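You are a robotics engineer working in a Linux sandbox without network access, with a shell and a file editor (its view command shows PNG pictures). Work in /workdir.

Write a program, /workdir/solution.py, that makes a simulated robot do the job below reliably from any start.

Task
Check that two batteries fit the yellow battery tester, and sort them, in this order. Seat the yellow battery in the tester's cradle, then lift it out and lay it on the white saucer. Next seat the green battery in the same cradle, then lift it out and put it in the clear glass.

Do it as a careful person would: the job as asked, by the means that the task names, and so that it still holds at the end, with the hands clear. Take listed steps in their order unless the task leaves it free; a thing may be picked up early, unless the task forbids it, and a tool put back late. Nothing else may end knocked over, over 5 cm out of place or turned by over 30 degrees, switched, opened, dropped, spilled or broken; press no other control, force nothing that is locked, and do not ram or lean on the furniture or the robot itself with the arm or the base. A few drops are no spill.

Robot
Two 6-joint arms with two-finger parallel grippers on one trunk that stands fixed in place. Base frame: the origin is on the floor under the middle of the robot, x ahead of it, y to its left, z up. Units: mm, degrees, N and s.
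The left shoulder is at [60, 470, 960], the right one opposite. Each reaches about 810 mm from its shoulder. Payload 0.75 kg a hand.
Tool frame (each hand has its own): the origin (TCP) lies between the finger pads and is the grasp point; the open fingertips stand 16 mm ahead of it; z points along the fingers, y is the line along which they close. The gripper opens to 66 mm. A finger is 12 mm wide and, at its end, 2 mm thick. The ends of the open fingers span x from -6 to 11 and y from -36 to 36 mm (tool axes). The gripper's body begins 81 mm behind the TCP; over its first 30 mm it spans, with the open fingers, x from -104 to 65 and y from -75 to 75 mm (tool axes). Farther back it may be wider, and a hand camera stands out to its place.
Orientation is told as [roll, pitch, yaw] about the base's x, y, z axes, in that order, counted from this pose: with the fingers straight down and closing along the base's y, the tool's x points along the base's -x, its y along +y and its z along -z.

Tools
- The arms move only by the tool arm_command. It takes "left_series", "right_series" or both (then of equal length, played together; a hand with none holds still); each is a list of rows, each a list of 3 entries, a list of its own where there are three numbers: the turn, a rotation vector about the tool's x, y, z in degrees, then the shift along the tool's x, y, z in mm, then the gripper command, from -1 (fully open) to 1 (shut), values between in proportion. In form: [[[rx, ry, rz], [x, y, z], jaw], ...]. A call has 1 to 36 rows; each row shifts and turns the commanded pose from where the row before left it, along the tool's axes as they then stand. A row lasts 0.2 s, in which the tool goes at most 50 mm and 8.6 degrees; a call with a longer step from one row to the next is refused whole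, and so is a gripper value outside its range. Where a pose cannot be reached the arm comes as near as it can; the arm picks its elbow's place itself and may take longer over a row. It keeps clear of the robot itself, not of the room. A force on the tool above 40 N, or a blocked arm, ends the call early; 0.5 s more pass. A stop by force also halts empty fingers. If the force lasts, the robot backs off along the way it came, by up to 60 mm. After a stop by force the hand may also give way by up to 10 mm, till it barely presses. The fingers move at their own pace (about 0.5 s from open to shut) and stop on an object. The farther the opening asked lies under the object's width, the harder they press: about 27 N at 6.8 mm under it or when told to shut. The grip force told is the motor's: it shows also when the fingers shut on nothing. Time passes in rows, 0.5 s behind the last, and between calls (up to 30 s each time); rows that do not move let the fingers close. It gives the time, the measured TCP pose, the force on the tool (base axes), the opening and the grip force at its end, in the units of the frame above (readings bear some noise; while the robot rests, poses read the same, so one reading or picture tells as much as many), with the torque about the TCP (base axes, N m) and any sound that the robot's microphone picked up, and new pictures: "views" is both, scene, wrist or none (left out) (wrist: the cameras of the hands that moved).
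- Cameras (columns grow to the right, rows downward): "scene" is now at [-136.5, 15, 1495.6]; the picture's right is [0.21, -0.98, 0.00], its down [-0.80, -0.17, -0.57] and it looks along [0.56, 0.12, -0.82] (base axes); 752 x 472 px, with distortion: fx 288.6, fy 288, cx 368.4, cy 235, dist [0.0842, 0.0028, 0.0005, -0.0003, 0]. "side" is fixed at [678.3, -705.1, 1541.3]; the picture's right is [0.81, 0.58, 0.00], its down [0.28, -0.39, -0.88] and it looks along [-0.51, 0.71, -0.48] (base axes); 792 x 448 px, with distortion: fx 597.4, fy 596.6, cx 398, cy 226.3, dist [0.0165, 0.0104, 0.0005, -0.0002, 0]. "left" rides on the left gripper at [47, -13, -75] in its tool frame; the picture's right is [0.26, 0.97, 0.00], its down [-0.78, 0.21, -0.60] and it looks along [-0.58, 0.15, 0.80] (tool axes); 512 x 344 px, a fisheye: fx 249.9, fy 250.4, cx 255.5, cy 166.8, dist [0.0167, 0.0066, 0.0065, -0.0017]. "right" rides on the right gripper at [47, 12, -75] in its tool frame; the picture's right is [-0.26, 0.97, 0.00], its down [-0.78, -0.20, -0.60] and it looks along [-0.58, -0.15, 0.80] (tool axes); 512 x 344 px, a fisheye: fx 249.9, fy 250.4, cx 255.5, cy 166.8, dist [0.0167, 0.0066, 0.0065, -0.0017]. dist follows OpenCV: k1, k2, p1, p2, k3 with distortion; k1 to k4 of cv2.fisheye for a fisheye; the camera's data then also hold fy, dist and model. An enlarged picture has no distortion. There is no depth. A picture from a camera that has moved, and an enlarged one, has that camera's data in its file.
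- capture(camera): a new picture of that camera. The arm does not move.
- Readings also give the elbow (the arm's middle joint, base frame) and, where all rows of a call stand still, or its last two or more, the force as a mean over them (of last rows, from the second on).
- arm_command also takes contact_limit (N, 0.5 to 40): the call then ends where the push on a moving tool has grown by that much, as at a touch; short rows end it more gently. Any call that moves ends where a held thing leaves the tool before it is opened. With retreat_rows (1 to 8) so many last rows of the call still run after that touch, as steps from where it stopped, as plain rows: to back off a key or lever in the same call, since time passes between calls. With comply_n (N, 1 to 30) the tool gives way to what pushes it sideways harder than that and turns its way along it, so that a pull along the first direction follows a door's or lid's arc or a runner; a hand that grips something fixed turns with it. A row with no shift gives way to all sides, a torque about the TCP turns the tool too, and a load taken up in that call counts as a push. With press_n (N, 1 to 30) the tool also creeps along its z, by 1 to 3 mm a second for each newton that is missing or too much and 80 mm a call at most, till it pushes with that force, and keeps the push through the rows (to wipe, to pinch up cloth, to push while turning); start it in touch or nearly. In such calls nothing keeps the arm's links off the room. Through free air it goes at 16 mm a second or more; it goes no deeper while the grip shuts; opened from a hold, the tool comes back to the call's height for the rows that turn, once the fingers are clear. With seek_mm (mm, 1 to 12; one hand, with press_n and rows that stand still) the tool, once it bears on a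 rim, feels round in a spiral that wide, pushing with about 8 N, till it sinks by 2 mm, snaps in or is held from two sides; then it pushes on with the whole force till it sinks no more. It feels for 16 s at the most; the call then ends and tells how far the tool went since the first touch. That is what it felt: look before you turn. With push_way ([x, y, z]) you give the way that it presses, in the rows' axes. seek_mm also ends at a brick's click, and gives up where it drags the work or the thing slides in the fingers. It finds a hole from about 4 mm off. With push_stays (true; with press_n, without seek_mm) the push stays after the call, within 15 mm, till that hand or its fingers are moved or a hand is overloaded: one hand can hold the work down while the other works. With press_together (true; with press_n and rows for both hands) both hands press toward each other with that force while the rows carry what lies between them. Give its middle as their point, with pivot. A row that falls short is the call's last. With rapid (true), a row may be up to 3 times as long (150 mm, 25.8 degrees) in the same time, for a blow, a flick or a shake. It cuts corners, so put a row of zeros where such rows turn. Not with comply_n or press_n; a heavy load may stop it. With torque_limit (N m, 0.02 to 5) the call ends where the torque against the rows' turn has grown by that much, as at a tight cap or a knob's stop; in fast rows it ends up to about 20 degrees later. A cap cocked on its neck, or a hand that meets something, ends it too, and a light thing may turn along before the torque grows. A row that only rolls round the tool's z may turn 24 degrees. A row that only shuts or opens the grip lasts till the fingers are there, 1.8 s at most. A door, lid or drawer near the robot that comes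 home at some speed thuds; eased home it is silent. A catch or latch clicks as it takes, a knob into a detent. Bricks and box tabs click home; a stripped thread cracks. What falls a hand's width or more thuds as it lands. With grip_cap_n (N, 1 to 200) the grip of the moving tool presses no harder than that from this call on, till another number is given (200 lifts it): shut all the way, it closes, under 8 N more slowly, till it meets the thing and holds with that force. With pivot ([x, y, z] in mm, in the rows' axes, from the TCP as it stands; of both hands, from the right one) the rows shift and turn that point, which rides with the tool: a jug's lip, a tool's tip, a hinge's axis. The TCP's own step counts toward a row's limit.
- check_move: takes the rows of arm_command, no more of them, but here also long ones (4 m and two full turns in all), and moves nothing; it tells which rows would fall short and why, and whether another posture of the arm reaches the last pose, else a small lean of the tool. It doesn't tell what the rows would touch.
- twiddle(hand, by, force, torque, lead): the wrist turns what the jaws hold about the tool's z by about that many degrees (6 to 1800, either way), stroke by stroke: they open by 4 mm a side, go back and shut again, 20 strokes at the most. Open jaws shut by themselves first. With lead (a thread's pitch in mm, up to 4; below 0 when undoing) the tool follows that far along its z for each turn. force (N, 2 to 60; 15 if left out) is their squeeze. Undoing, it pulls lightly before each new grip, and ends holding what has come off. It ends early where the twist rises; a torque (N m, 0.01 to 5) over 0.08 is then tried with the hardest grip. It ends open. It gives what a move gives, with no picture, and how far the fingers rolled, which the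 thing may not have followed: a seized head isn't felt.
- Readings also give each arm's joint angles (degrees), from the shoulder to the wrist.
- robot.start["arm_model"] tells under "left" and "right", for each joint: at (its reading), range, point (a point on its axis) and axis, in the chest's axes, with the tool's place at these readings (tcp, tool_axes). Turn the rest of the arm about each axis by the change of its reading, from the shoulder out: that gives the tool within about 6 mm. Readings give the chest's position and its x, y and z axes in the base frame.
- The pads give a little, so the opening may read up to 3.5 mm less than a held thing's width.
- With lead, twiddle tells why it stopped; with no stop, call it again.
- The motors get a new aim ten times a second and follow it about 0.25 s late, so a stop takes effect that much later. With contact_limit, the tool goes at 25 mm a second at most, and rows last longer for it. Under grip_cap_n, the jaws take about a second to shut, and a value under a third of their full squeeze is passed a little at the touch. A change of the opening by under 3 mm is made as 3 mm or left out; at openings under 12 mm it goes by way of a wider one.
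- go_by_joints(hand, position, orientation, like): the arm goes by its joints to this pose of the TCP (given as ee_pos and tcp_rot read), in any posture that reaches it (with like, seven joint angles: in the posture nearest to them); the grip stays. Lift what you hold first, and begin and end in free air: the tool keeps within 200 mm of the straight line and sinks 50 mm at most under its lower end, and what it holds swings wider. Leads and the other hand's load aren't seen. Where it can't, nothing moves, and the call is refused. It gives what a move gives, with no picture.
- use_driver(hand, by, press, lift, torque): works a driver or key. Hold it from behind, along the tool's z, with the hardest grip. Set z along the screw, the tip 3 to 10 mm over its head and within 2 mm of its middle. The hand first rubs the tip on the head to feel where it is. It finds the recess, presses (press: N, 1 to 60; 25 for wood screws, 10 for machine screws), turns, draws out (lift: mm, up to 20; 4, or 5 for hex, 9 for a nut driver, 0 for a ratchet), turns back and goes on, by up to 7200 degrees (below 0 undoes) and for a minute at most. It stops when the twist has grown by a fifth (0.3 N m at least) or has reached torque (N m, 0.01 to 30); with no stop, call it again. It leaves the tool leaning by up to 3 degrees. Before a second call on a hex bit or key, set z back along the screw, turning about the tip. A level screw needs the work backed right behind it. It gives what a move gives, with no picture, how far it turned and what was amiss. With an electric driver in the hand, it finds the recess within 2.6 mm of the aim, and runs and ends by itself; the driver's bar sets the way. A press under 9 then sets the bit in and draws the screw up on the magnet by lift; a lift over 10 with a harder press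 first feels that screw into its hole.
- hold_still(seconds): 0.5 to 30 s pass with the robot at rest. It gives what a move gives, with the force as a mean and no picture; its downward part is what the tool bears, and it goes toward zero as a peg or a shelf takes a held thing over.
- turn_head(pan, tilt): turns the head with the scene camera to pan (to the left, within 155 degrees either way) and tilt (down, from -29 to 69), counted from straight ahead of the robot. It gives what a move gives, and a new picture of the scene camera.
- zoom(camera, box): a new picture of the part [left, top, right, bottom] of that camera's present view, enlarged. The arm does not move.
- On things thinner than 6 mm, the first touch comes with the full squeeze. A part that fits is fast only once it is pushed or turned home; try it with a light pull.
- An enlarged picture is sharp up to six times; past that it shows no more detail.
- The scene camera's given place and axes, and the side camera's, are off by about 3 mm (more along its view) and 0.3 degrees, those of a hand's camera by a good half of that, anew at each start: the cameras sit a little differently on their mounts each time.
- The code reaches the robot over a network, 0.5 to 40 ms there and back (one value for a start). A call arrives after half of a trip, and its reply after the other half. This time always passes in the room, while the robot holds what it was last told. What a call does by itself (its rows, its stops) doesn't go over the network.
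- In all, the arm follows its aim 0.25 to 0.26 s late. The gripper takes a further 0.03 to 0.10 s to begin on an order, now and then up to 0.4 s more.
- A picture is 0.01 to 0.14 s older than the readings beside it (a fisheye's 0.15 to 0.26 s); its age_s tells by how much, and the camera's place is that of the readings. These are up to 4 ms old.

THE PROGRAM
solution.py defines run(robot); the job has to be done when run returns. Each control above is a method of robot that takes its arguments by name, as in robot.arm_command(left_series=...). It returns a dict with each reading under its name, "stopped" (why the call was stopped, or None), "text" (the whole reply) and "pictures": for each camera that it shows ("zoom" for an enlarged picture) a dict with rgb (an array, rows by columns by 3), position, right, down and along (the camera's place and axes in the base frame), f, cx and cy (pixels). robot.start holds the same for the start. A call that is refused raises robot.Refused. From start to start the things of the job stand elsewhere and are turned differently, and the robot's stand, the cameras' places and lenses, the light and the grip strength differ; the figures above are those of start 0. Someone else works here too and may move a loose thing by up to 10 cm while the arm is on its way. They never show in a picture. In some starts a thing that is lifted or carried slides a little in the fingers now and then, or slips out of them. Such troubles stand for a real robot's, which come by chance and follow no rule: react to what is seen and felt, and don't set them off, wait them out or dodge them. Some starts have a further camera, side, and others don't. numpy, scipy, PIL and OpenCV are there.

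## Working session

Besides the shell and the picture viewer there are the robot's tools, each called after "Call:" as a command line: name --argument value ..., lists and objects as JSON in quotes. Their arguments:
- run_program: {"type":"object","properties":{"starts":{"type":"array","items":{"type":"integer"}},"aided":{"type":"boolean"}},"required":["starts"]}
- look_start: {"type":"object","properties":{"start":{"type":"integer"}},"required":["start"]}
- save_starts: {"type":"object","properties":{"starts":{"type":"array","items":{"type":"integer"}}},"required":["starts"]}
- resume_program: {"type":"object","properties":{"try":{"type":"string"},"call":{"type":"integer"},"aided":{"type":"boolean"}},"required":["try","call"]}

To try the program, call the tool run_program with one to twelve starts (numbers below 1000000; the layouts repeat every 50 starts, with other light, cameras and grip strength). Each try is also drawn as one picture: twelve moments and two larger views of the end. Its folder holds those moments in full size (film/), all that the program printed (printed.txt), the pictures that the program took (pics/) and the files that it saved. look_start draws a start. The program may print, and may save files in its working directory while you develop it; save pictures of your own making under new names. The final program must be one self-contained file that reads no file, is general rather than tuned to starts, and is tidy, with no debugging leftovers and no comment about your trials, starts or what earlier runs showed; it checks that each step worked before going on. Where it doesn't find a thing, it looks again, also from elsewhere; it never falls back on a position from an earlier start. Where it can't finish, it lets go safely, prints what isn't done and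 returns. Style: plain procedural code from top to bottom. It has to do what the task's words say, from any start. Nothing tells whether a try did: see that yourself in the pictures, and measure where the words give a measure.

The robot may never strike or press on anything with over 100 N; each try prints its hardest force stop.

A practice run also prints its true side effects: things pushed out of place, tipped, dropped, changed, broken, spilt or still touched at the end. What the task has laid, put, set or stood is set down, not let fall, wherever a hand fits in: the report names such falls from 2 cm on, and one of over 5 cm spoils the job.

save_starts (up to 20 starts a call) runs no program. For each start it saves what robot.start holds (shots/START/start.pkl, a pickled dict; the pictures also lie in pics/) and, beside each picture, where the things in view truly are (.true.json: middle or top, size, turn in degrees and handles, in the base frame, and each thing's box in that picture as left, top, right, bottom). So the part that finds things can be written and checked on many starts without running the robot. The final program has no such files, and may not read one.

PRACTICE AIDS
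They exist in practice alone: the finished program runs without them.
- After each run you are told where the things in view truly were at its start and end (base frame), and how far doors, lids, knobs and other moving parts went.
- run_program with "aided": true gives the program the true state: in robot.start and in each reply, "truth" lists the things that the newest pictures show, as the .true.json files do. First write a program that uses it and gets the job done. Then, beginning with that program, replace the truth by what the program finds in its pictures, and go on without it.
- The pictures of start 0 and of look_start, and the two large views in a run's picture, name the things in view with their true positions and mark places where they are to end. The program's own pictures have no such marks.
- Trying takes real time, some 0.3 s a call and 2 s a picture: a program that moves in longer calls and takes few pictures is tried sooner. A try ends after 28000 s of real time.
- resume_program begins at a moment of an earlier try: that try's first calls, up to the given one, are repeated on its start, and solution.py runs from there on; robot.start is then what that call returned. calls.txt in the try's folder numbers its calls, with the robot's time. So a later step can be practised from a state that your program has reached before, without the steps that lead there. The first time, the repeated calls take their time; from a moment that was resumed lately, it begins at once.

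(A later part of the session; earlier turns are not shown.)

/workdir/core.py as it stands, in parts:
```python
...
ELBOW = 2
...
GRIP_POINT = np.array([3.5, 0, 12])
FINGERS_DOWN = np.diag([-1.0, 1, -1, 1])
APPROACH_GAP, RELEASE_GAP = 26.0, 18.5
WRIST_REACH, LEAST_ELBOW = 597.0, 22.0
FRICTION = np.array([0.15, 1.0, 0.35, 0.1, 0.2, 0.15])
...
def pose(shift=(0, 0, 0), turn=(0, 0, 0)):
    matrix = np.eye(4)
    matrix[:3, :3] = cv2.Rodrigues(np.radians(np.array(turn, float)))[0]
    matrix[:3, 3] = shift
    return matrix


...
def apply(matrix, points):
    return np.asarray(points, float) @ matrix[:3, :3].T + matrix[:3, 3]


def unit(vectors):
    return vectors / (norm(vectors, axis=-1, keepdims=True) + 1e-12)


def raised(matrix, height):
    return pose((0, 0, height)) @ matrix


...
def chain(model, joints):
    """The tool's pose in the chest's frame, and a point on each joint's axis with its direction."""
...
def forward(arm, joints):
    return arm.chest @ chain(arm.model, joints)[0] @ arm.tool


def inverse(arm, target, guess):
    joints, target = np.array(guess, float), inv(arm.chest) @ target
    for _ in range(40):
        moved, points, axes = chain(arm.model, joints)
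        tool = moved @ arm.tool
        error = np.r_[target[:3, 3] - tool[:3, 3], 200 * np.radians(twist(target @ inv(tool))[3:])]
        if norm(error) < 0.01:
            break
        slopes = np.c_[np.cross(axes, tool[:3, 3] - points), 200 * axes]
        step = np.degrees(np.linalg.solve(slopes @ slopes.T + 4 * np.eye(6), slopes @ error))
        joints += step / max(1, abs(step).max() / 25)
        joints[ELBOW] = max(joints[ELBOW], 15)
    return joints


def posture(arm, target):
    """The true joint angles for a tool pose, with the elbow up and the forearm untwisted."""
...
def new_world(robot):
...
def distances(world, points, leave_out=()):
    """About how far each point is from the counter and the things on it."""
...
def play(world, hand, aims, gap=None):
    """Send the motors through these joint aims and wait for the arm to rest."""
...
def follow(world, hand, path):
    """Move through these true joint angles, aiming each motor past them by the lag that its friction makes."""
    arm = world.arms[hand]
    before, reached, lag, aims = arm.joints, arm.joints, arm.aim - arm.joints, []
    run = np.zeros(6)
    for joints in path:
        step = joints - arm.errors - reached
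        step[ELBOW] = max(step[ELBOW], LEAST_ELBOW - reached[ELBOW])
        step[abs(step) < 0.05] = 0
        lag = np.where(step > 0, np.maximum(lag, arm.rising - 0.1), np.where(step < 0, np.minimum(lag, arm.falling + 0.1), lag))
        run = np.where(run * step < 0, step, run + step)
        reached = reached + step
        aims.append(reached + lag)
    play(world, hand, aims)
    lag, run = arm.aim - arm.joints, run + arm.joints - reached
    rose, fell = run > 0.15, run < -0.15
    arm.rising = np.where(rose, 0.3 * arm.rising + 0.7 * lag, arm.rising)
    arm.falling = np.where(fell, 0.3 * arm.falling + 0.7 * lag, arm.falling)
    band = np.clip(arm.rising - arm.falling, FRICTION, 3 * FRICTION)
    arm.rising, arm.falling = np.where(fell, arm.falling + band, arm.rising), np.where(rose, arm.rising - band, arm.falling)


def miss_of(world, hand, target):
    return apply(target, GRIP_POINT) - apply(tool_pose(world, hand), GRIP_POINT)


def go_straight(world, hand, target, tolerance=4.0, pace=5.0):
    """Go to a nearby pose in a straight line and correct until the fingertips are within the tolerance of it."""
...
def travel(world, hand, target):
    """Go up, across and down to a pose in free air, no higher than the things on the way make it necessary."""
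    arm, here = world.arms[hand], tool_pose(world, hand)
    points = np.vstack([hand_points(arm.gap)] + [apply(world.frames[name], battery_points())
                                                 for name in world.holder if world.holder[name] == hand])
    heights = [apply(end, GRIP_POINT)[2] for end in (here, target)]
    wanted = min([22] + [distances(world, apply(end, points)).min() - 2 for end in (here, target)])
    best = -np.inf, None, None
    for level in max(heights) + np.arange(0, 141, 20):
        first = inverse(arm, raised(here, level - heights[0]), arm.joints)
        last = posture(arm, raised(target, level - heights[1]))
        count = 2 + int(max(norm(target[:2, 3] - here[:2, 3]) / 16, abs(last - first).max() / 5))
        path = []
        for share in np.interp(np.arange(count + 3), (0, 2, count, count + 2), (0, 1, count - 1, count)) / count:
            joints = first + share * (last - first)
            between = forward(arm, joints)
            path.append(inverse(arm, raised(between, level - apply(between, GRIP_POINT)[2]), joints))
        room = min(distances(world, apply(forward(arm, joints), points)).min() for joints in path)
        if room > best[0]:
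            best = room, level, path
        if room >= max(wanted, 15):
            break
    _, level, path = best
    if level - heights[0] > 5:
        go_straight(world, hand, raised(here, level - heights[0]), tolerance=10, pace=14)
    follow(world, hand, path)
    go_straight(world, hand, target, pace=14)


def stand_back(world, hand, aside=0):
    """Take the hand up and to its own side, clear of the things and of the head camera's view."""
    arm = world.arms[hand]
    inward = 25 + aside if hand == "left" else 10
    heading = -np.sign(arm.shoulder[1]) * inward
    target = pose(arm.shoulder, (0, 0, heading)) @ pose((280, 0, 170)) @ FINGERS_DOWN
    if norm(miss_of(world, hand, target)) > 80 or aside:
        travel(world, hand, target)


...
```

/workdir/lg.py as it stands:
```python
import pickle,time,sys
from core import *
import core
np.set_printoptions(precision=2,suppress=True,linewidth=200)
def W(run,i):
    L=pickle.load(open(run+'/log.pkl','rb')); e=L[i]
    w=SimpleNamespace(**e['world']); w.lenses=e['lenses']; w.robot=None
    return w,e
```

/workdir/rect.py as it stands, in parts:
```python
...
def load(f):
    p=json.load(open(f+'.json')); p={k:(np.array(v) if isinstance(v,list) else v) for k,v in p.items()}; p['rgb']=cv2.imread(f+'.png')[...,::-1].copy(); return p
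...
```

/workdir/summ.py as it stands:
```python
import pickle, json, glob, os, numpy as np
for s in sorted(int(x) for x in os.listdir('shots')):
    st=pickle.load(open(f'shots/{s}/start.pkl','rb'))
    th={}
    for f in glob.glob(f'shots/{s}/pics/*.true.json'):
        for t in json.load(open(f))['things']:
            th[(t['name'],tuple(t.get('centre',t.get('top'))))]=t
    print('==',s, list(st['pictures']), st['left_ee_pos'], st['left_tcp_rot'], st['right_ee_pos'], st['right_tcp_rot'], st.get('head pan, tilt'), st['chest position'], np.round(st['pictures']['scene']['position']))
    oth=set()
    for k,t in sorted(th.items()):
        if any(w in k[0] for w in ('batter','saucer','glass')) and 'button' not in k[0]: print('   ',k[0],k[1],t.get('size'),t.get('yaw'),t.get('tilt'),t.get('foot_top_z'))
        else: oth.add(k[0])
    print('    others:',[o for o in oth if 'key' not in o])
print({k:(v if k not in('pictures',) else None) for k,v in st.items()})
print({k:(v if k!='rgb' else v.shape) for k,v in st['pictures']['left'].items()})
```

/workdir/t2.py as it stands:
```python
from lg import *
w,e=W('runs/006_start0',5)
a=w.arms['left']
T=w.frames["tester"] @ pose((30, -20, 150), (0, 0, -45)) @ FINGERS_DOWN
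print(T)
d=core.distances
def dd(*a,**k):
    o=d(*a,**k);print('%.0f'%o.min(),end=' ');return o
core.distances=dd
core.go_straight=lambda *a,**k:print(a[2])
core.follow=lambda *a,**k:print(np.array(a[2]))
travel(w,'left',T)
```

```bash
cd /workdir && python - <<'EOF'
s=open('core.py').read()
s=s.replace('''WRIST_REACH, LEAST_ELBOW = 597.0, 22.0''','''EASY_REACH, FULL_REACH = 597.0, 603.0''').replace('WRIST_REACH','EASY_REACH')
s=s.replace('''def inverse(arm, target, guess):
    joints, target = np.array(guess, float), inv(arm.chest) @ target
''','''def stretch(arm, target):
    """The way from the shoulder to the wrist."""
    return apply(target, arm.wrist) - arm.shoulder


def inverse(arm, target, guess):
    """The joint angles near the guess for a tool pose, or for the nearest pose within reach."""
    way = stretch(arm, target)
    joints, target = np.array(guess, float), inv(arm.chest) @ pose(unit(way) * min(0, FULL_REACH - norm(way))) @ target
''')
s=s.replace('''        joints[ELBOW] = max(joints[ELBOW], 15)
''','''        joints[ELBOW] = max(joints[ELBOW], 18)
''')
s=s.replace('''        step[ELBOW] = max(step[ELBOW], LEAST_ELBOW - reached[ELBOW])
''','')
s=s.replace('''    if max(norm(apply(raised(target, height), arm.wrist) - arm.shoulder) for height in (0, rise)) > EASY_REACH:''','''    if max(norm(stretch(arm, raised(target, height))) for height in (0, rise)) > EASY_REACH:''')
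a=s.index('    best = -np.inf, None, None\n    for level'); b=s.index('def stand_back')
s=s[:a]+'''    best = -np.inf, None, None
    for level in min(heights) + np.arange(0, 161, 20):
        ends = [raised(end, max(0, level - height)) for end, height in zip((here, target), heights)]
        first, last = inverse(arm, ends[0], arm.joints), posture(arm, ends[1])
        count = 2 + int(max(norm(target[:3, 3] - here[:3, 3]) / 16, abs(last - first).max() / 5))
        path = []
        for share in np.interp(np.arange(count + 3), (0, 2, count, count + 2), (0, 1, count - 1, count)) / count:
            joints = first + share * (last - first)
            between = forward(arm, joints)
            path.append(inverse(arm, raised(between, max(0, level - apply(between, GRIP_POINT)[2])), joints))
        room = min(distances(world, apply(forward(arm, joints), points)).min() for joints in path)
        if room > best[0] + 1:
            best = room, ends[0], path
        if room >= max(wanted, 15):
            break
    _, above, path = best
    if norm(miss_of(world, hand, above)) > 5:
        go_straight(world, hand, above, tolerance=15, pace=14)
    follow(world, hand, path)
    go_straight(world, hand, target, pace=14)


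'''+s[b:]
open('core.py','w').write(s)
EOF
python t2.py; cat core.py dev.py > solution.py
```

```text
[[  -0.71    0.71    0.    384.27]
 [   0.71    0.71   -0.    126.86]
 [  -0.      0.     -1.   1048.01]
 [   0.      0.      0.      1.  ]]
170 80 170 166 162 153 144 134 125 115 104 94 83 73 76 80 [[ 49.19   4.23  65.54   0.02 110.91  49.14]
 [ 49.07   5.1   65.27   0.02 110.28  46.98]
 [ 48.95   5.98  65.     0.01 109.65  44.81]
 [ 48.72   7.73  64.45   0.01 108.38  40.47]
 [ 48.49   9.48  63.9    0.01 107.12  36.14]
 [ 48.26  11.24  63.36   0.01 105.86  31.81]
 [ 48.02  12.99  62.81   0.01 104.59  27.47]
 [ 47.79  14.74  62.26   0.01 103.33  23.14]
 [ 47.56  16.49  61.72   0.01 102.07  18.8 ]
 [ 47.33  18.25  61.17   0.01 100.81  14.47]
 [ 47.1   20.    60.62   0.    99.54  10.13]
 [ 46.86  21.75  60.08   0.    98.28   5.8 ]
 [ 46.75  22.63  59.8    0.    97.65   3.63]
 [ 46.63  23.5   59.53   0.    97.02   1.47]]
[[  -0.71    0.71    0.    384.27]
 [   0.71    0.71   -0.    126.86]
 [  -0.      0.     -1.   1048.01]
 [   0.      0.      0.      1.  ]]
```

Call:
run_program --starts '[0]'

```text
start 0: the program ran to its end; ended at 131 s after 100 calls; force stops 1, the hardest at 40 N; side effects: cell is still touched; picture: runs/007_start0/film.png
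truly, at the start (base frame, mm): rechargeable battery middle [232.0, -56.0, 887.0], turned -42.0 degrees; battery tester cradle top [352.0, 150.0, 898.0], turned 0.0 degrees; saucer middle [412.0, -39.0, 889.0], turned 69.0 degrees; rechargeable battery middle [272.0, 142.0, 887.0], turned -64.0 degrees; water glass middle [331.0, 260.0, 926.0], turned -58.0 degrees; battery test button middle [392.0, 150.0, 900.0], slid to -0.0 (shut 0.0, open 2.0); battery tester middle [390.0, 150.0, 893.0], turned -90.0 degrees; encoder enter key middle [404.0, 443.0, 917.0], slid to -0.0 (shut 0.0, open 2.0); encoder nine key middle [427.0, 443.0, 917.0], slid to -0.0 (shut 0.0, open 2.0); encoder six key middle [450.0, 443.0, 917.0], slid to -0.0 (shut 0.0, open 2.0); encoder zero key middle [404.0, 468.0, 917.0], slid to -0.0 (shut 0.0, open 2.0); returned key card middle [278.0, 460.0, 880.0], turned -98.0 degrees; encoder eight key middle [427.0, 468.0, 917.0], slid to -0.0 (shut 0.0, open 2.0); encoder three key middle [473.0, 443.0, 917.0], slid to -0.0 (shut 0.0, open 2.0); encoder five key middle [450.0, 468.0, 917.0], slid to -0.0 (shut 0.0, open 2.0); encoder clear key middle [404.0, 493.0, 917.0], slid to -0.0 (shut 0.0, open 2.0)
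truly, at the end (base frame, mm): rechargeable battery middle [408.0, -39.0, 931.0], turned 10.0 degrees; battery tester cradle top [353.0, 147.0, 898.0], turned 1.0 degrees; saucer middle [412.0, -39.0, 889.0], turned 69.0 degrees; rechargeable battery middle [272.0, 142.0, 887.0], turned -64.0 degrees; water glass middle [331.0, 260.0, 926.0], turned -58.0 degrees; ink pad middle [568.0, -100.0, 885.0], turned -90.0 degrees; rubber stamp middle [578.0, 30.0, 914.0], turned -90.0 degrees; battery test button middle [393.0, 148.0, 900.0], slid to -0.0 (shut 0.0, open 2.0); battery tester middle [391.0, 148.0, 893.0], turned -89.0 degrees; stationery drawer middle [358.0, 20.0, 701.0], slid to 0.0 (shut 0.0, open 296.0); battery charger switch middle [631.0, 300.0, 935.0], turned to -8.0 degrees (shut -8.0, open 8.0)
truly, parts that move: battery test button slides from 0 (shut) to 2 (open) mm: -0 at the start, -0 to -0 on the way, -0 at the end; encoder enter key slides from 0 (shut) to 2 (open) mm: -0 at the start, -0 to -0 on the way, -0 at the end; encoder nine key slides from 0 (shut) to 2 (open) mm: -0 at the start, -0 to -0 on the way, -0 at the end; encoder six key slides from 0 (shut) to 2 (open) mm: -0 at the start, -0 to -0 on the way, -0 at the end; encoder zero key slides from 0 (shut) to 2 (open) mm: -0 at the start, -0 to -0 on the way, -0 at the end; encoder eight key slides from 0 (shut) to 2 (open) mm: -0 at the start, -0 to -0 on the way, -0 at the end; encoder three key slides from 0 (shut) to 2 (open) mm: -0 at the start, -0 to -0 on the way, -0 at the end; encoder five key slides from 0 (shut) to 2 (open) mm: -0 at the start, -0 to -0 on the way, -0 at the end
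Traceback (most recent call last):
RuntimeError: stopped in row 4 (left hand): the force on the tool passed its limit at 40 N (the readings are from after the stop); the commanded pose is now the
```

```bash
cd /workdir && tail -n +16 runs/007_start0/log.txt | cut -c1-420
```

```text
>> stand_back ['right'] call 11
  M5 left fingers ok share 0.86 chi 2 d [ 1.3 -1.9 -0.9  0.   0.   0.2] at  err [0. 0. 0. 0. 0. 0.]
>> travel ['left'] call 12
  !! call 13 7.9 None ["left joints allow a turn about the tool's z of: [170.0, -170.0]"] [383.3, 125.7, 1043.9] 65.9 [-17.7, 16.0, -9.3]
  !! call 14 9.2 None ["left joints allow a turn about the tool's z of: [170.0, -170.0]"] [385.3, 125.5, 1044.7] 65.9 [14.9, -16.7, 8.5]
  go [ 381.8  129.3 1036. ] [-1.   1.3  3.3]
  M6 left fingers ok share 0.99 chi 1 d [ 0.1 -0.   0.  -0.  -0.   0.2] at  err [-0. -0. -0. -0. -0. -0.]
  M7 left tester ok share 0.95 chi 1 d [-0.1 -0.9 -0.  -0.3 -0.6 -0.5] at [353.1 147.9 898. ] err [-0.3  0.2 -0.3  0.2  0.5  0.4]
>> travel ['left'] call 15
  !! call 16 13.8 None ["left joints allow a turn about the tool's z of: [120.0, -220.0]"] [383.3, 126.3, 1014.8] 65.9 [16.7, -16.9, 4.5]
  !! call 17 15.1 None ["left joints allow a turn about the tool's z of: [120.0, -220.0]"] [383.2, 126.8, 1016.8] 65.9 [7.0, -6.6, -3.8]
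  go [ 383.7  131.3 1006. ] [-0.7 -0.6  1.6]
  M8 left fingers ok share 1.00 chi 0 d [-0.  -0.1 -0.1  0.  -0.   0.1] at  err [-0.3  0.2 -0.3  0.2  0.5  0.3]
  M9 left tester ok share 0.92 chi 1 d [ 0.2  0.1 -0.4 -0.3 -0.3 -0. ] at [352.4 148.8 898. ] err [-0.2  0.3 -0.5  0.2  0.9  0.5]
>> locate ['yellow battery'] call 18
  M10 scene yellow battery ok share 0.83 chi 0 d [ 0.5  0.4  1.  -0.   0.1  0.1] at [232.  -58.2 886.9] err 
>> pick ['left', 'yellow battery'] call 19
  choose left 1.7 (array([   0.,    0., -100.]), array([71.8, 46.9, 47.8,  0. , 85.4, 29.5]))
  !! call 20 16.8 None ["left joints allow a turn about the tool's z of: [120.0, -220.0]"] [382.7, 127.8, 1017.0] 25.9 [9.9, -9.7, -1.0]
  gap 26.0 -> 25.9 F 0.1
>> travel ['left'] call 20
  !! call 21 22.2 None ["left joints allow a turn about the tool's z of: [200.0, -140.0]"] [235.0, -62.5, 935.4] 25.9 [-10.8, 33.3, -8.7]
  !! call 22 23.5 None ["left joints allow a turn about the tool's z of: [200.0, -140.0]"] [233.7, -62.3, 928.8] 25.9 [12.9, -36.8, 3.9]
  !! call 23 24.8 None ["left joints allow a turn about the tool's z of: [200.0, -140.0]"] [233.5, -63.3, 938.2] 25.9 [6.6, -22.8, -1.1]
  go [232.1 -58.3 925.5] [-0.1 -0.9  9.4] [0.1 0.3 0.1]
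  M11 left fingers ok share 1.00 chi 0 d [ 0.1  0.  -0.1  0.  -0.   0.1] at  err [-0.3  0.3 -0.5  0.2  1.   0.4]
  M12 left yellow battery ok share 0.82 chi 2 d [ 0.7  0.9 -2.1 -0.1 -0.3  0.3] at [231.6 -57.8 886.9] err [-0.4  0.  -0.2  0.3  0.9  0.3]
  !! call 25 27.4 None ["left joints allow a turn about the tool's z of: [200.0, -140.0]"] [233.1, -64.2, 917.8] 25.9 [2.9, -7.2, 7.2]
  !! call 26 28.9 None ["left joints allow a turn about the tool's z of: [200.0, -140.0]"] [231.4, -62.7, 908.6] 25.9 [-2.4, 6.2, 2.5]
  !! call 27 30.4 None ["left joints allow a turn about the tool's z of: [200.0, -140.0]"] [231.4, -62.1, 909.6] 25.9 [-10.9, 31.7, -4.3]
  !! call 28 31.7 None ["left joints allow a turn about the tool's z of: [200.0, -140.0]"] [231.8, -62.5, 909.6] 25.9 [-2.1, 2.6, -1.8]
  !! call 29 33.0 None ["left joints allow a turn about the tool's z of: [200.0, -140.0]"] [232.8, -64.7, 914.4] 25.9 [1.9, -8.9, 0.9]
  !! call 30 34.4 None ["left joints allow a turn about the tool's z of: [200.0, -140.0]"] [232.3, -63.0, 906.5] 25.9 [9.2, -28.6, 3.4]
  !! call 31 35.9 None ["left joints allow a turn about the tool's z of: [200.0, -140.0]"] [232.0, -61.5, 907.7] 25.9 [-1.5, 3.6, -7.3]
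  !! call 32 37.4 None ["left joints allow a turn about the tool's z of: [200.0, -140.0]"] [232.5, -64.0, 914.1] 25.9 [-3.2, 12.4, -9.2]
  go [231.7 -57.9 901.5] [-1.   1.  -5.1] [ 0.8 -0.6  4. ] [ 0.9 -1.3  3. ] [ 0.5 -0.8  3. ] [-0.6  1.5 -1.7] [-0.  -0.3  6.1] [ 0.3 -1.9  4.9] [-0.3  0.7 -1.4]
  M13 left fingers ok share 1.00 chi 0 d [ 0.1  0.  -0.   0.  -0.   0.1] at  err [-0.4  0.  -0.2  0.3  0.9  0.3]
  M14 left yellow battery ok share 0.82 chi 1 d [-0.  -0.  -1.3 -0.1 -0.3  0.2] at [231.4 -58.  886.9] err [-0.4 -0.1 -0.2  0.3  0.8  0.3]
  !! call 34 39.6 None ["left joints allow a turn about the tool's z of: [200.0, -140.0]"] [232.8, -64.5, 900.0] 25.9 [3.4, -7.0, 7.2]
  !! call 35 41.1 None ["left joints allow a turn about the tool's z of: [200.0, -140.0]"] [232.4, -62.9, 894.1] 26.1 [7.6, -25.2, 14.4]
  !! call 36 42.4 None ["left joints allow a turn about the tool's z of: [200.0, -140.0]"] [232.3, -62.8, 894.1] 25.9 [2.5, -6.6, 5.1]
  !! call 37 43.7 None ["left joints allow a turn about the tool's z of: [200.0, -140.0]"] [231.9, -61.9, 894.1] 25.9 [-8.9, 29.5, -4.5]
  !! call 38 45.0 None ["left joints allow a turn about the tool's z of: [200.0, -140.0]"] [232.5, -64.0, 897.7] 25.9 [-10.9, 32.0, -4.4]
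  !! call 39 46.4 None ["left joints allow a turn about the tool's z of: [200.0, -140.0]"] [232.1, -63.3, 895.0] 25.9 [6.3, -19.5, 4.0]
  go [231.6 -58.1 885.5] [-0.6  1.4 -4.2] [-0.2 -0.2  1.6] [-0.1 -0.4  1.7] [ 0.3 -1.3  1.6] [-0.3  0.8 -2. ] [0.1 0.1 0.7]
  M15 left fingers ok share 0.85 chi 0 d [ 0.1  0.  -0.   0.   0.   0.1] at  err [-0.4 -0.1 -0.2  0.3  0.8  0.3]
  M16 left yellow battery ok share 0.80 chi 0 d [-0.1 -0.1 -0.5  0.  -0.2  0.1] at [231.4 -58.1 886.9] err [-0.4 -0.1 -0.2  0.3  0.8  0.3]
  !! call 41 48.1 None ["left joints allow a turn about the tool's z of: [200.0, -140.0]"] [231.9, -63.3, 895.0] 12.6 [5.8, -17.9, 4.6]
  gap 0 -> 12.6 F 27.1
  !! call 42 50.9 None ["left joints allow a turn about the tool's z of: [200.0, -140.0]"] [231.2, -63.6, 926.4] 12.6 [-6.0, 19.2, -8.7]
  go [231.2 -58.3 920. ] [0.8 0.1 3.6]
  M17 left yellow battery ok share 0.76 chi 1 d [-0.2  0.1  0.6  0.  -1.1  0.3] at [ 3.5  0.  10.4] err [-0.4 -0.1 -0.2  0.3  0.8  0.3]
>> seat ['left', 'yellow battery'] call 43
  choose left 2.2 (array([   0.,   -2., -100.]), array([ 47.1,  17.9,  93.5,   0.7,  67.9, 137. ]))
>> travel ['left'] call 43
  !! call 44 57.3 None ["left joints allow a turn about the tool's z of: [310.0, -30.0]"] [349.6, 149.4, 942.0] 12.6 [13.7, -15.9, 1.1]
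  !! call 45 58.6 None ["left joints allow a turn about the tool's z of: [310.0, -30.0]"] [350.9, 149.3, 946.7] 12.6 [12.0, -13.4, -0.5]
  go [351.7 149.2 936.4] [ 0.6  1.2 -0.2]
  M18 left yellow battery FAIL share 0.46 chi 7 d [-0.3  0.7  0.2  0.   1.1  1.7] at [ 3.5  0.  10.4] err [-0.4 -0.1 -0.2  0.3  0.8  0.3]
  M19 left tester ok share 0.99 chi 1 d [-0.1 -0.3  1.  -0.1 -0.4  0.1] at [351.1 149.4 898.1] err [-0.4  0.  -0.2  0.4  0.9  0.3]
  M20 left yellow battery ok share 0.57 chi 2 d [-0.3  0.4  1.5 -0.  -3.8  1. ] at [ 3.3  0.3 11.6] err [-0.4  0.  -0.2  0.4  0.9  0.3]
  !! call 48 60.8 None ["left joints allow a turn about the tool's z of: [310.0, -40.0]"] [351.7, 150.3, 929.9] 12.6 [13.7, -15.4, 0.8]
  !! call 49 62.1 None ["left joints allow a turn about the tool's z of: [310.0, -40.0]"] [351.8, 150.8, 929.4] 12.6 [0.3, -1.5, 1.9]
  !! call 50 63.5 None ["left joints allow a turn about the tool's z of: [310.0, -40.0]"] [351.0, 151.5, 928.6] 12.6 [2.0, -3.9, 3.9]
  !! call 51 64.8 None ["left joints allow a turn about the tool's z of: [310.0, -40.0]"] [351.1, 151.6, 928.5] 12.6 [-6.3, 7.4, -0.2]
  !! call 52 66.1 None ["left joints allow a turn about the tool's z of: [310.0, -40.0]"] [351.3, 151.8, 928.2] 12.6 [-3.7, 6.2, 2.3]
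  !! call 53 67.4 None ["left joints allow a turn about the tool's z of: [310.0, -40.0]"] [350.2, 150.9, 926.7] 12.6 [-6.1, 8.8, 1.9]
  !! call 54 68.7 None ["left joints allow a turn about the tool's z of: [310.0, -40.0]"] [350.4, 151.1, 924.8] 12.6 [-11.7, 11.7, -1.5]
  !! call 55 70.0 None ["left joints allow a turn about the tool's z of: [310.0, -40.0]"] [350.3, 151.0, 926.0] 12.6 [1.0, -2.0, -7.3]
  go [351.4 149.2 916.6] [-0.4  0.6 -2.3] [-0.5  0.2 -1.8] [ 0.4 -0.5 -1. ] [ 0.3 -0.6 -0.9] [ 0.1 -0.9 -0.6] [ 1.2 -0.   0.9] [ 1.  -0.2  2.8] [ 1.1 -0.1  1.6]
  M21 left yellow battery ok share 0.82 chi 1 d [-0.6  0.   0.4  0.   1.4  0.2] at [ 2.8  0.3 11.7] err [-0.4  0.  -0.2  0.4  0.9  0.3]
  M22 left tester ok share 0.97 chi 2 d [ 0.1  0.3  0.5  0.2 -0.2  0.1] at [351.1 149.4 898.1] err [-0.4  0.1 -0.3  0.5  1.   0.2]
  !! call 57 72.0 None ["left joints allow a turn about the tool's z of: [310.0, -40.0]"] [352.6, 151.1, 919.8] 12.6 [-9.1, 11.0, -0.2]
  !! call 58 73.5 None ["left joints allow a turn about the tool's z of: [310.0, -40.0]"] [351.9, 149.1, 919.1] 12.6 [3.0, -2.4, 7.2]
  !! call 59 74.9 None ["left joints allow a turn about the tool's z of: [310.0, -40.0]"] [351.3, 150.6, 916.9] 12.6 [-3.0, 3.6, 3.0]
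  !! call 60 76.2 None ["left joints allow a turn about the tool's z of: [310.0, -40.0]"] [350.4, 150.7, 917.0] 12.6 [2.7, -3.8, -6.9]
  !! call 61 77.5 None ["left joints allow a turn about the tool's z of: [310.0, -40.0]"] [351.0, 151.2, 917.5] 12.6 [3.4, -5.3, -7.0]
  !! call 62 78.8 None ["left joints allow a turn about the tool's z of: [310.0, -40.0]"] [351.5, 151.5, 919.0] 12.6 [7.3, -6.3, -5.0]
  !! call 63 80.1 None ["left joints allow a turn about the tool's z of: [310.0, -40.0]"] [352.1, 149.6, 917.7] 12.6 [-6.7, 7.9, 0.3]
  !! call 64 81.4 None ["left joints allow a turn about the tool's z of: [310.0, -40.0]"] [351.0, 150.8, 918.3] 12.6 [13.3, -14.1, -1.1]
  go [351.3 148.7 906.9] [-1.2 -0.7 -1.6] [-0.6  1.3 -0.9] [ 0.  -0.3  1.3] [ 1.  -0.4  1.2] [ 0.4 -0.9  0.7] [-0.1 -1.2 -0.8] [-0.8  0.8  0.5] [ 0.4 -0.5 -0.1]
  M23 left tester ok share 0.95 chi 1 d [-0.   0.1  0.1  0.1 -0.1  0.1] at [351.1 149.4 898.1] err [-0.4  0.1 -0.3  0.5  1.   0.2]
>> let_go ['left', 'yellow battery', 22] call 65
   RELEASE mid [350.7 149.8 907.1] low 900.1 axis [   0. -100.   -0.] toolz [  -0.   -6. -100.]
  !! call 66 83.2 None ["left joints allow a turn about the tool's z of: [310.0, -40.0]"] [351.3, 150.7, 919.7] 21.8 [10.0, -8.6, -2.5]
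  gap 22 -> 21.8 F 0.1
  !! call 67 85.9 None ["left joints allow a turn about the tool's z of: [310.0, -30.0]"] [349.2, 152.4, 951.3] 21.8 [-0.4, 1.2, -9.8]
  go [351.3 148.9 943.3] [ 2.3 -1.7  3.3]
  M24 left tester ok share 0.94 chi 1 d [ 0.4 -0.2 -0.2  0.1 -0.1 -0.1] at [351.2 149.2 898.1] err [-0.5  0.2 -0.3  0.6  1.   0.1]
  M25 left yellow battery FAIL share 0.45 chi 1 d [-0.2 -1.4 -1.8 -0.  -0.3 -1. ] at [350.7 149.8 907.1] err [-0.5  0.2 -0.3  0.6  1.   0.1]
  M26 scene tester ok share 0.72 chi 4 d [ 0.9 -0.1 -0.5  0.3 -0.2  0.4] at [351.3 149.1 898.1] err 
  M27 scene yellow battery FAIL share 0.70 chi 124 d [-11.  -31.6   2.4  -0.2  -0.3   0.1] at [350.7 149.8 907.1] err 
>> pick ['left', 'yellow battery', 0] call 69
  choose left 1.6 (array([   0.,    0., -100.]), array([ 47.4,  18.3,  92.9,   0. ,  68.7, 137.7]))
  !! call 70 87.4 None ["left joints allow a turn about the tool's z of: [310.0, -30.0]"] [349.4, 152.1, 952.0] 25.8 [0.0, -0.7, -8.9]
  gap 26.0 -> 25.8 F 0.1
>> travel ['left'] call 70
  !! call 71 89.5 None ["left joints allow a turn about the tool's z of: [310.0, -30.0]"] [352.2, 151.0, 960.5] 25.8 [-10.8, 14.0, -5.4]
  !! call 72 90.8 None ["left joints allow a turn about the tool's z of: [310.0, -30.0]"] [351.1, 150.2, 957.0] 25.8 [-12.2, 15.1, -4.9]
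  go [351.3 149.2 945.6] [0.4 0.  0. ]
  M28 left fingers ok share 0.93 chi 0 d [-0.1  0.  -0.   0.  -0.   0.1] at  err [-0.5  0.2 -0.4  0.6  1.   0.3]
  M29 left tester ok share 0.96 chi 0 d [-0.1 -0.  -0.1  0.   0.  -0. ] at [351.3 149.1 898.1] err [-0.5  0.2 -0.4  0.5  1.   0.3]
  M30 left yellow battery FAIL share 0.48 chi 2 d [ 1.3  1.9 -0.6  0.   0.  -0.5] at [351.3 149.1 905. ] err [-0.5  0.2 -0.4  0.5  1.   0.3]
  !! call 74 93.5 None ["left joints allow a turn about the tool's z of: [310.0, -30.0]"] [351.4, 148.9, 934.7] 25.8 [2.8, -2.3, 6.8]
  !! call 75 94.8 None ["left joints allow a turn about the tool's z of: [310.0, -30.0]"] [350.4, 150.6, 930.3] 25.8 [13.6, -13.4, 0.6]
  !! call 76 96.1 None ["left joints allow a turn about the tool's z of: [310.0, -30.0]"] [350.9, 150.3, 932.0] 25.8 [-2.0, 1.7, -9.6]
  go [351.3 149.2 921.6] [-0.   1.3 -1.7] [ 0.9 -0.4  2.7] [ 0.4 -0.1  1. ]
  M31 left fingers ok share 0.86 chi 0 d [-0.  -0.   0.   0.   0.   0.1] at  err [-0.5  0.2 -0.4  0.5  1.   0.3]
  M32 left tester ok share 0.93 chi 1 d [ 0.3 -0.3 -0.1 -0.  -0.  -0. ] at [351.2 149.1 898.1] err [-0.5  0.1 -0.3  0.5  1.1  0.3]
  M33 left yellow battery FAIL share 0.43 chi 1 d [ 0.3  1.8 -0.2  0.   0.  -1.2] at [351.3 149.1 905. ] err [-0.5  0.1 -0.3  0.5  1.1  0.3]
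  !! call 78 98.1 None ["left joints allow a turn about the tool's z of: [310.0, -30.0]"] [352.0, 149.6, 919.7] 25.8 [3.1, -2.7, 6.8]
  !! call 79 99.4 None ["left joints allow a turn about the tool's z of: [310.0, -30.0]"] [352.2, 149.7, 918.4] 25.8 [3.1, -3.5, 9.0]
  !! call 80 100.8 None ["left joints allow a turn about the tool's z of: [310.0, -30.0]"] [352.2, 149.7, 918.3] 25.6 [3.7, -3.9, 9.9]
  !! call 81 102.1 None ["left joints allow a turn about the tool's z of: [310.0, -30.0]"] [352.3, 149.7, 918.3] 25.8 [-2.5, 4.2, 10.1]
  !! call 82 103.4 None ["left joints allow a turn about the tool's z of: [310.0, -30.0]"] [352.3, 149.7, 918.3] 25.8 [-3.7, 5.5, 10.7]
  !! call 83 104.7 None ["left joints allow a turn about the tool's z of: [310.0, -30.0]"] [352.3, 149.7, 918.3] 25.8 [4.9, -3.2, 14.2]
  !! call 84 106.0 None ["left joints allow a turn about the tool's z of: [310.0, -30.0]"] [352.3, 149.7, 918.3] 25.8 [9.0, -6.3, 16.9]
  !! call 85 107.3 None ["left joints allow a turn about the tool's z of: [310.0, -30.0]"] [352.3, 149.7, 918.2] 25.8 [4.0, -1.9, 15.3]
  go [351.3 149.2 905.6] [-0.5  0.4 -2.7] [-0.7  0.3 -1.4] [-0.7  0.3 -1.3] [-0.8  0.3 -1.3] [-0.8  0.3 -1.3] [-0.8  0.3 -1.3] [-0.8  0.3 -1.3] [-0.8  0.3 -1.2]
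  M34 left fingers ok share 0.75 chi 0 d [-0.  -0.1 -0.   0.   0.   0.1] at  err [-0.5  0.1 -0.3  0.5  1.1  0.3]
  M35 left tester ok share 0.89 chi 2 d [ 0.4  0.  -0.2  0.   0.1 -0.1] at [351.1 149.2 898.1] err [-0.4  0.1 -0.2  0.5  1.   0.4]
  M36 left yellow battery ok share 0.55 chi 5 d [-2.9 -3.4  0.3 -0.  -0.2  0.5] at [352.1 148.2 905. ] err [-0.3 -0.4  0.5  0.5  0.8  0.6]
  !! call 87 108.7 None ["left joints allow a turn about the tool's z of: [310.0, -30.0]"] [354.9, 146.1, 918.2] 25.3 [-12.6, 13.3, 5.8]
  !! call 88 110.0 None ["left joints allow a turn about the tool's z of: [310.0, -30.0]"] [355.1, 146.1, 918.1] 25.3 [-0.4, 0.8, 13.9]
  !! call 89 111.4 None ["left joints allow a turn about the tool's z of: [310.0, -30.0]"] [354.7, 146.3, 918.4] 25.8 [13.0, -15.3, 2.4]
  !! call 90 112.7 None ["left joints allow a turn about the tool's z of: [310.0, -30.0]"] [355.1, 147.1, 918.2] 25.8 [-12.4, 12.4, 3.3]
  !! call 91 114.0 None ["left joints allow a turn about the tool's z of: [310.0, -30.0]"] [355.1, 147.1, 918.2] 25.8 [-11.9, 9.7, 6.2]
  !! call 92 115.3 None ["left joints allow a turn about the tool's z of: [310.0, -30.0]"] [355.1, 147.1, 918.1] 25.8 [-12.1, 13.2, 6.6]
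  !! call 93 116.6 None ["left joints allow a turn about the tool's z of: [310.0, -30.0]"] [355.1, 147.1, 918.1] 25.8 [-11.7, 10.7, 9.4]
  !! call 94 118.0 None ["left joints allow a turn about the tool's z of: [310.0, -30.0]"] [355.2, 147.1, 918.1] 25.8 [-9.6, 9.9, 10.8]
  go [352.1 148.4 905.6] [ 0.3  1.2 -1.3] [ 0.1  1.2 -1.2] [ 0.4  1.  -1.5] [ 0.   0.2 -1.3] [ 0.   0.2 -1.3] [ 0.   0.2 -1.2] [ 0.   0.2 -1.2] [-0.1  0.2 -1.2]
  !! call 95 119.7 None ["left joints allow a turn about the tool's z of: [310.0, -30.0]"] [356.1, 147.2, 918.1] 12.6 [-9.2, 8.6, 11.3]
  gap 0 -> 12.6 F 27.4
  !! call 96 122.2 None ["left joints allow a turn about the tool's z of: [310.0, -30.0]"] [355.1, 149.3, 947.5] 12.6 [-1.8, 1.0, -10.5]
  go [353.2 148.3 941.7] [ 1.1 -2.2  5.7]
  M37 left yellow battery ok share 0.75 chi 28 d [-0.1 -0.9  4.   0.   7.8  1.6] at [ 2.8 -0.4 11.9] err [-0.3 -0.5  0.5  0.5  0.9  0.6]
>> lay_on_saucer ['left', 'yellow battery'] call 97
  choose left 9.0 (array([ 15., -21., -97.]), array([55.4, 47.6, 45.7,  0.1, 71.8, 65.3]))
>> travel ['left'] call 97
  !! call 98 127.9 None ["left joints allow a turn about the tool's z of: [240.0, -110.0]"] [411.3, -37.6, 934.8] 12.6 [-20.0, 30.9, -7.1]
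  !! call 99 129.2 None ["left joints allow a turn about the tool's z of: [240.0, -110.0]"] [409.7, -39.8, 933.0] 12.6 [10.4, -14.3, -2.1]
  !! call 100 130.7 stopped in row 4 (left hand): the force on the tool passed its limit at 40 N (the readings are from after the stop); the commanded pose is now the measured one ["left joints allow a turn about the tool's z of: [240.0, -110.0]", 'stops so far: 1, the hardest at 40 N', 'stopped in row 4 (left hand): the force on the tool passed its limit at 40 N (the readings are from after the stop); the commanded 
Traceback (most recent call last):
  File "solution.py", line 945, in run
    try: _run(_R(robot))
         ~~~~^^^^^^^^^^^
  File "solution.py", line 887, in run
    (put_in_glass if name == "green battery" else lay_on_saucer)(world, "left", name)
    ~~~~~~~~~~~~~~~~~~~~~~~~~~~~~~~~~~~~~~~~~~~~~~~~~~~~~~~~~~~~^^^^^^^^^^^^^^^^^^^^^
  File "solution.py", line 900, in g
    return f(world,*a,**k)
  File "solution.py", line 821, in lay_on_saucer
    travel(world, hand, raised(target, 35))
    ~~~~~~^^^^^^^^^^^^^^^^^^^^^^^^^^^^^^^^^
  File "solution.py", line 900, in g
    return f(world,*a,**k)
  File "solution.py", line 674, in travel
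    go_straight(world, hand, target, pace=14)
    ~~~~~~~~~~~^^^^^^^^^^^^^^^^^^^^^^^^^^^^^^
  File "solution.py", line 916, in go_straight
    o=_gs(world,hand,target,*a,**k); print('  go',apply(target,GRIP_POINT),*_last['miss']); _last['target']=None; return o
  File "solution.py", line 639, in go_straight
    follow(world, hand, path[1:])
    ~~~~~~^^^^^^^^^^^^^^^^^^^^^^^
  File "solution.py", line 919, in follow
    _follow(world,hand,path)
    ~~~~~~~^^^^^^^^^^^^^^^^^
  File "solution.py", line 617, in follow
    play(world, hand, aims)
    ~~~~^^^^^^^^^^^^^^^^^^^
  File "solution.py", line 923, in play
    _play(world,hand,aims,gap)
    ~~~~~^^^^^^^^^^^^^^^^^^^^^
  File "solution.py", line 602, in play
    raise RuntimeError(trouble)
RuntimeError: stopped in row 4 (left hand): the force on the tool passed its limit at 40 N (the readings are from after the stop); the commanded pose is now the measured one
```

View /workdir/runs/007_start0/film.png

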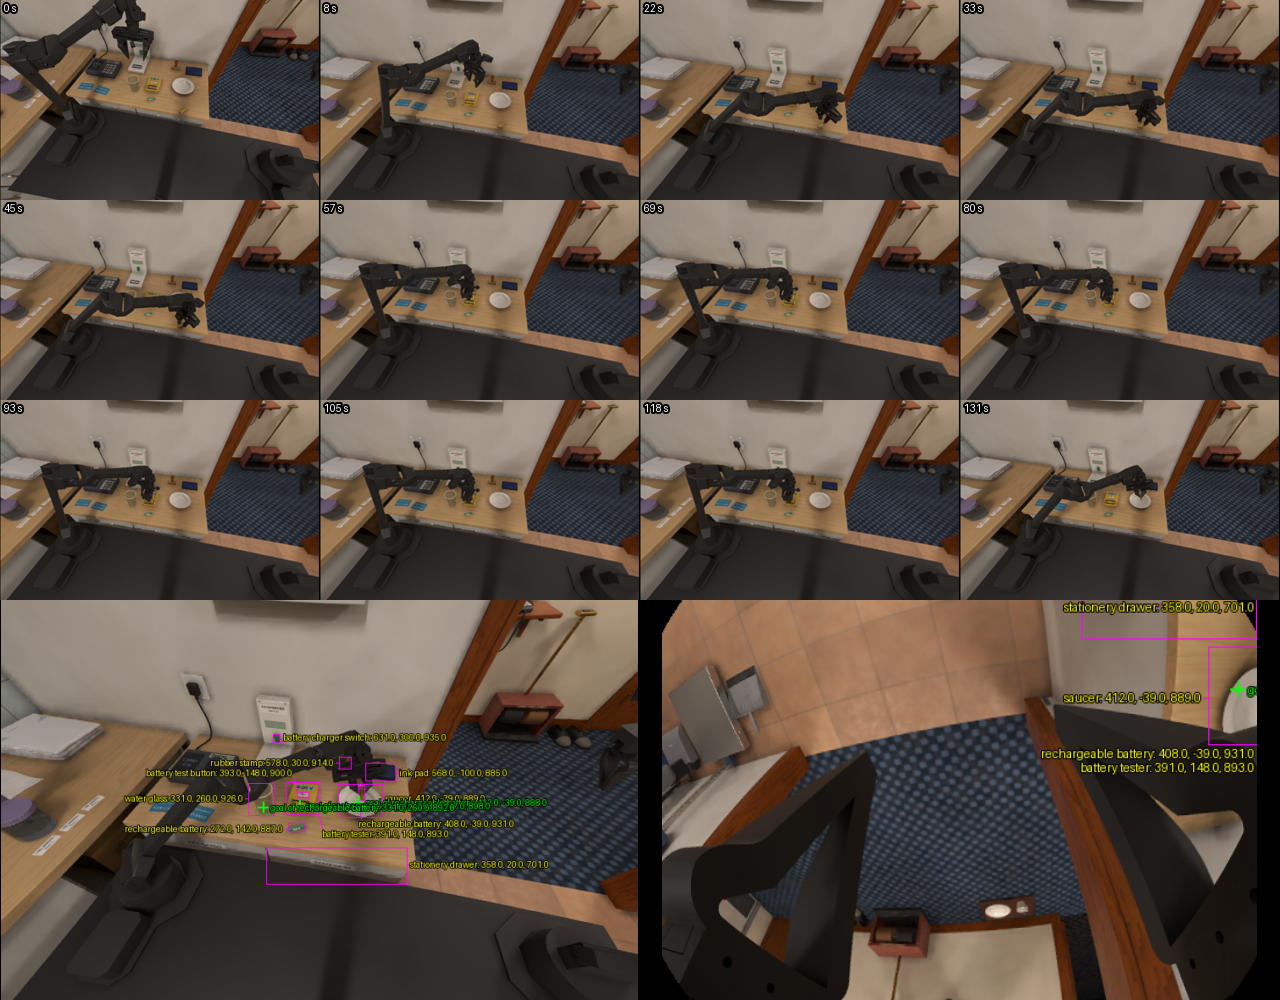

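```bash
cd /workdir && cat > exp1.py <<'EOF'

import pickle
def run(robot):
    world = new_world(robot)
    arm = world.arms["left"]
    D=[]
    def step(aims,tag):
        try: play(world,"left",aims)
        except RuntimeError as e: print(tag,str(e)[:80])
        D.append((tag,arm.aim.copy(),arm.joints.copy()))
    q=posture(arm,pose((330,100,1030),(0,0,-50))@FINGERS_DOWN)
    step(list(np.linspace(arm.aim,q,12)),'go')
    for j in (1,2):
        e=np.eye(6)[j]
        for sgn in (1,-1):
            step([arm.aim+sgn*e*0.3*k for k in range(1,9)],f'pre{j}')
            for k in range(16): step([arm.aim+sgn*e*0.1],f's{j}{sgn}')
        for sgn in (1,-1):
            step([arm.aim+sgn*e*0.3*k for k in range(1,9)],f'pre{j}')
            for k in range(6): step([arm.aim+sgn*e*0.5],f'm{j}{sgn}')
        for sgn in (1,-1):
            step([arm.aim+sgn*e*0.3*k for k in range(1,9)],f'pre{j}')
            for k in range(6): step([arm.aim+sgn*e*0.1*k for k in range(1,6)],f'r{j}{sgn}')
    pickle.dump(D,open('d.pkl','wb'))
EOF
cat core.py exp1.py > solution.py; cat > an1.py <<'EOF'
import pickle,sys,numpy as np,itertools
np.set_printoptions(precision=2,suppress=True,linewidth=220)
D=pickle.load(open(sys.argv[1]+'/d.pkl','rb'))
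for t,g in itertools.groupby(D,key=lambda d:d[0]):
    g=list(g)
    if t=='go':continue
    j=int([c for c in t if c.isdigit()][0])
    print(t,np.array([d[1][j]-d[2][j] for d in g]))
EOF
```

```text
(no output)
```

Call:
run_program --starts '[0]'

```text
start 0: the program ran to its end; ended at 203 s after 125 calls; force stops 0; side effects: none; picture: runs/008_start0/film.png
truly, at the start (base frame, mm): rechargeable battery middle [232.0, -56.0, 887.0], turned -42.0 degrees; battery tester cradle top [352.0, 150.0, 898.0], turned 0.0 degrees; saucer middle [412.0, -39.0, 889.0], turned 69.0 degrees; rechargeable battery middle [272.0, 142.0, 887.0], turned -64.0 degrees; water glass middle [331.0, 260.0, 926.0], turned -58.0 degrees; battery test button middle [392.0, 150.0, 900.0], slid to -0.0 (shut 0.0, open 2.0); battery tester middle [390.0, 150.0, 893.0], turned -90.0 degrees; encoder enter key middle [404.0, 443.0, 917.0], slid to -0.0 (shut 0.0, open 2.0); encoder nine key middle [427.0, 443.0, 917.0], slid to -0.0 (shut 0.0, open 2.0); encoder six key middle [450.0, 443.0, 917.0], slid to -0.0 (shut 0.0, open 2.0); encoder zero key middle [404.0, 468.0, 917.0], slid to -0.0 (shut 0.0, open 2.0); returned key card middle [278.0, 460.0, 880.0], turned -98.0 degrees; encoder eight key middle [427.0, 468.0, 917.0], slid to -0.0 (shut 0.0, open 2.0); encoder three key middle [473.0, 443.0, 917.0], slid to -0.0 (shut 0.0, open 2.0); encoder five key middle [450.0, 468.0, 917.0], slid to -0.0 (shut 0.0, open 2.0); encoder clear key middle [404.0, 493.0, 917.0], slid to -0.0 (shut 0.0, open 2.0)
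truly, at the end (base frame, mm): rechargeable battery middle [232.0, -56.0, 887.0], turned -42.0 degrees; battery tester cradle top [352.0, 150.0, 898.0], turned 0.0 degrees; saucer middle [412.0, -39.0, 889.0], turned 69.0 degrees; rechargeable battery middle [272.0, 142.0, 887.0], turned -64.0 degrees; water glass middle [331.0, 260.0, 926.0], turned -58.0 degrees; battery test button middle [392.0, 150.0, 900.0], slid to -0.0 (shut 0.0, open 2.0); battery tester middle [390.0, 150.0, 893.0], turned -90.0 degrees; rubber stamp middle [578.0, 30.0, 914.0], turned -90.0 degrees; stationery drawer middle [358.0, 20.0, 701.0], slid to 0.0 (shut 0.0, open 296.0); ink pad middle [568.0, -100.0, 885.0], turned -90.0 degrees; encoder enter key middle [404.0, 443.0, 917.0], slid to -0.0 (shut 0.0, open 2.0); encoder nine key middle [427.0, 443.0, 917.0], slid to -0.0 (shut 0.0, open 2.0); battery charger switch middle [631.0, 300.0, 935.0], turned to -8.0 degrees (shut -8.0, open 8.0); encoder six key middle [450.0, 443.0, 917.0], slid to -0.0 (shut 0.0, open 2.0); encoder three key middle [473.0, 443.0, 917.0], slid to -0.0 (shut 0.0, open 2.0); encoder zero key middle [404.0, 468.0, 917.0], slid to -0.0 (shut 0.0, open 2.0)
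truly, parts that move: battery test button slides from 0 (shut) to 2 (open) mm: -0 at the start, -0 to -0 on the way, -0 at the end; encoder enter key slides from 0 (shut) to 2 (open) mm: -0 at the start, -0 to -0 on the way, -0 at the end; encoder nine key slides from 0 (shut) to 2 (open) mm: -0 at the start, -0 to -0 on the way, -0 at the end; encoder six key slides from 0 (shut) to 2 (open) mm: -0 at the start, -0 to -0 on the way, -0 at the end; encoder zero key slides from 0 (shut) to 2 (open) mm: -0 at the start, -0 to -0 on the way, -0 at the end; encoder eight key slides from 0 (shut) to 2 (open) mm: -0 at the start, -0 to -0 on the way, -0 at the end; encoder three key slides from 0 (shut) to 2 (open) mm: -0 at the start, -0 to -0 on the way, -0 at the end; encoder five key slides from 0 (shut) to 2 (open) mm: -0 at the start, -0 to -0 on the way, -0 at the end
```

```bash
cd /workdir && python an1.py runs/008_start0; grep -l "force on the tool passed" runs/00[1-5]*/printed.txt
```

```text
pre1 [0.35]
s11 [0.45 0.44 0.53 0.47 0.57 0.67 0.74 0.38 0.4  0.47 0.57 0.58 0.29 0.39 0.49 0.59]
pre1 [-1.79]
s1-1 [-1.67 -1.77 -1.85 -1.98 -1.76 -1.86 -1.96 -2.06 -2.16 -1.68 -1.76 -1.86 -1.96 -2.04 -1.89 -1.89]
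pre1 [0.45]
m11 [0.59 0.48 0.5  0.61 0.35 0.45]
pre1 [-1.81]
m1-1 [-1.74 -2.   -2.1  -2.19 -1.86 -2.05]
pre1 [0.12]
r11 [0.43 0.41 0.42 0.46 0.3  0.4 ]
pre1 [-1.97]
r1-1 [-1.65 -1.88 -1.84 -2.14 -1.82 -2.23]
pre2 [0.37]
s21 [0.45 0.53 0.57 0.39 0.55 0.65 0.41 0.52 0.62 0.47 0.59 0.69 0.49 0.59 0.69 0.79]
pre2 [0.46]
s2-1 [ 0.38  0.28  0.71  0.61  0.51  0.41  0.31  0.15  0.05 -0.05 -0.18 -0.2   0.01 -0.09  0.43  0.33]
pre2 [0.83]
m21 [0.64 0.58 0.77 0.61 0.89 0.72]
pre2 [0.01]
m2-1 [-0.04 -0.01  0.18 -0.3  -0.36 -0.4 ]
pre2 [0.5]
r21 [0.5  0.71 0.8  0.77 1.02 1.22]
pre2 [0.33]
r2-1 [0.41 0.53 0.44 0.38 0.12 0.17]
```

```bash
cd /workdir && cat > exp2.py <<'EOF'

import pickle
class Rec:
    def __init__(s,r): s.r=r; s.start=r.start
    def arm_command(s,**k):
        s.last=s.r.arm_command(**k); return s.last
def run(robot):
    robot=Rec(robot)
    world = new_world(robot)
    arm = world.arms["left"]
    D=[]
    def step(aims,tag):
        st=0
        try: play(world,"left",aims)
        except RuntimeError as e: st=1
        D.append((tag,arm.aim.copy(),arm.joints.copy(),robot.last['left_wrist_force'],robot.last['left_wrist_torque'],st))
    def Q(r,z=1040): return posture(arm,pose((60,470,z),(0,0,-60))@pose((r,0,0),(0,-20,0))@FINGERS_DOWN)
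    step(list(np.linspace(arm.aim,Q(400),12)),'go')
    rs=[450,500,540,570,590,605,615,622]
    last=400
    for r in rs+rs[-2::-1]:
        step([Q(x) for x in np.linspace(last,r,6)[1:]],f'r{r}'); last=r
    pickle.dump((D,arm),open('d.pkl','wb'))
EOF
cat core.py exp2.py > solution.py; cat > an2.py <<'EOF'
from lg import *
for run in sys.argv[1:]:
    D,arm=pickle.load(open(run+'/d.pkl','rb'));print(run)
    for t,aim,q,F,M,st in D:
        mv,P,A=chain(arm.model,q);tool=mv@arm.tool
        tau=np.cross(A,tool[:3,3]-P)@np.array(F)/1000+A@np.array(M)
        print(t,'STOP' if st else '','el %.0f'%q[2],'lag',(aim-q)[[1,2,4]],'F %.0f'%norm(F),'tau',tau[[1,2,4]])
EOF
python summ.py | head -3
```

```text
== 0 ['scene', 'right', 'left', 'side'] [295.9, 197.0, 1158.8] [0.5, 0.4, 0.0] [300.0, -469.6, 1157.4] [0.1, 0.5, -0.2] [12.0, 55.0] [0.1, -0.1, 960.0] [-136.   15. 1496.]
    battery tester (390.0, 150.0, 893.0) [90.0, 120.0, 26.0] -90.0 0 [880.0, 906.0]
    battery tester cradle (352.0, 150.0, 898.0) [20.0, 56.0] 0.0 None NoneTraceback (most recent call last):
  File "/workdir/summ.py", line 11, in <module>
    if any(w in k[0] for w in ('batter','saucer','glass')) and 'button' not in k[0]: print('   ',k[0],k[1],t.get('size'),t.get('yaw'),t.get('tilt'),t.get('foot_top_z'))
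                                                                                     ~~~~~^^^^^^^^^^^^^^^^^^^^^^^^^^^^^^^^^^^^^^^^^^^^^^^^^^^^^^^^^^^^^^^^^^^^^^^^^^^^^^
BrokenPipeError: [Errno 32] Broken pipe
```

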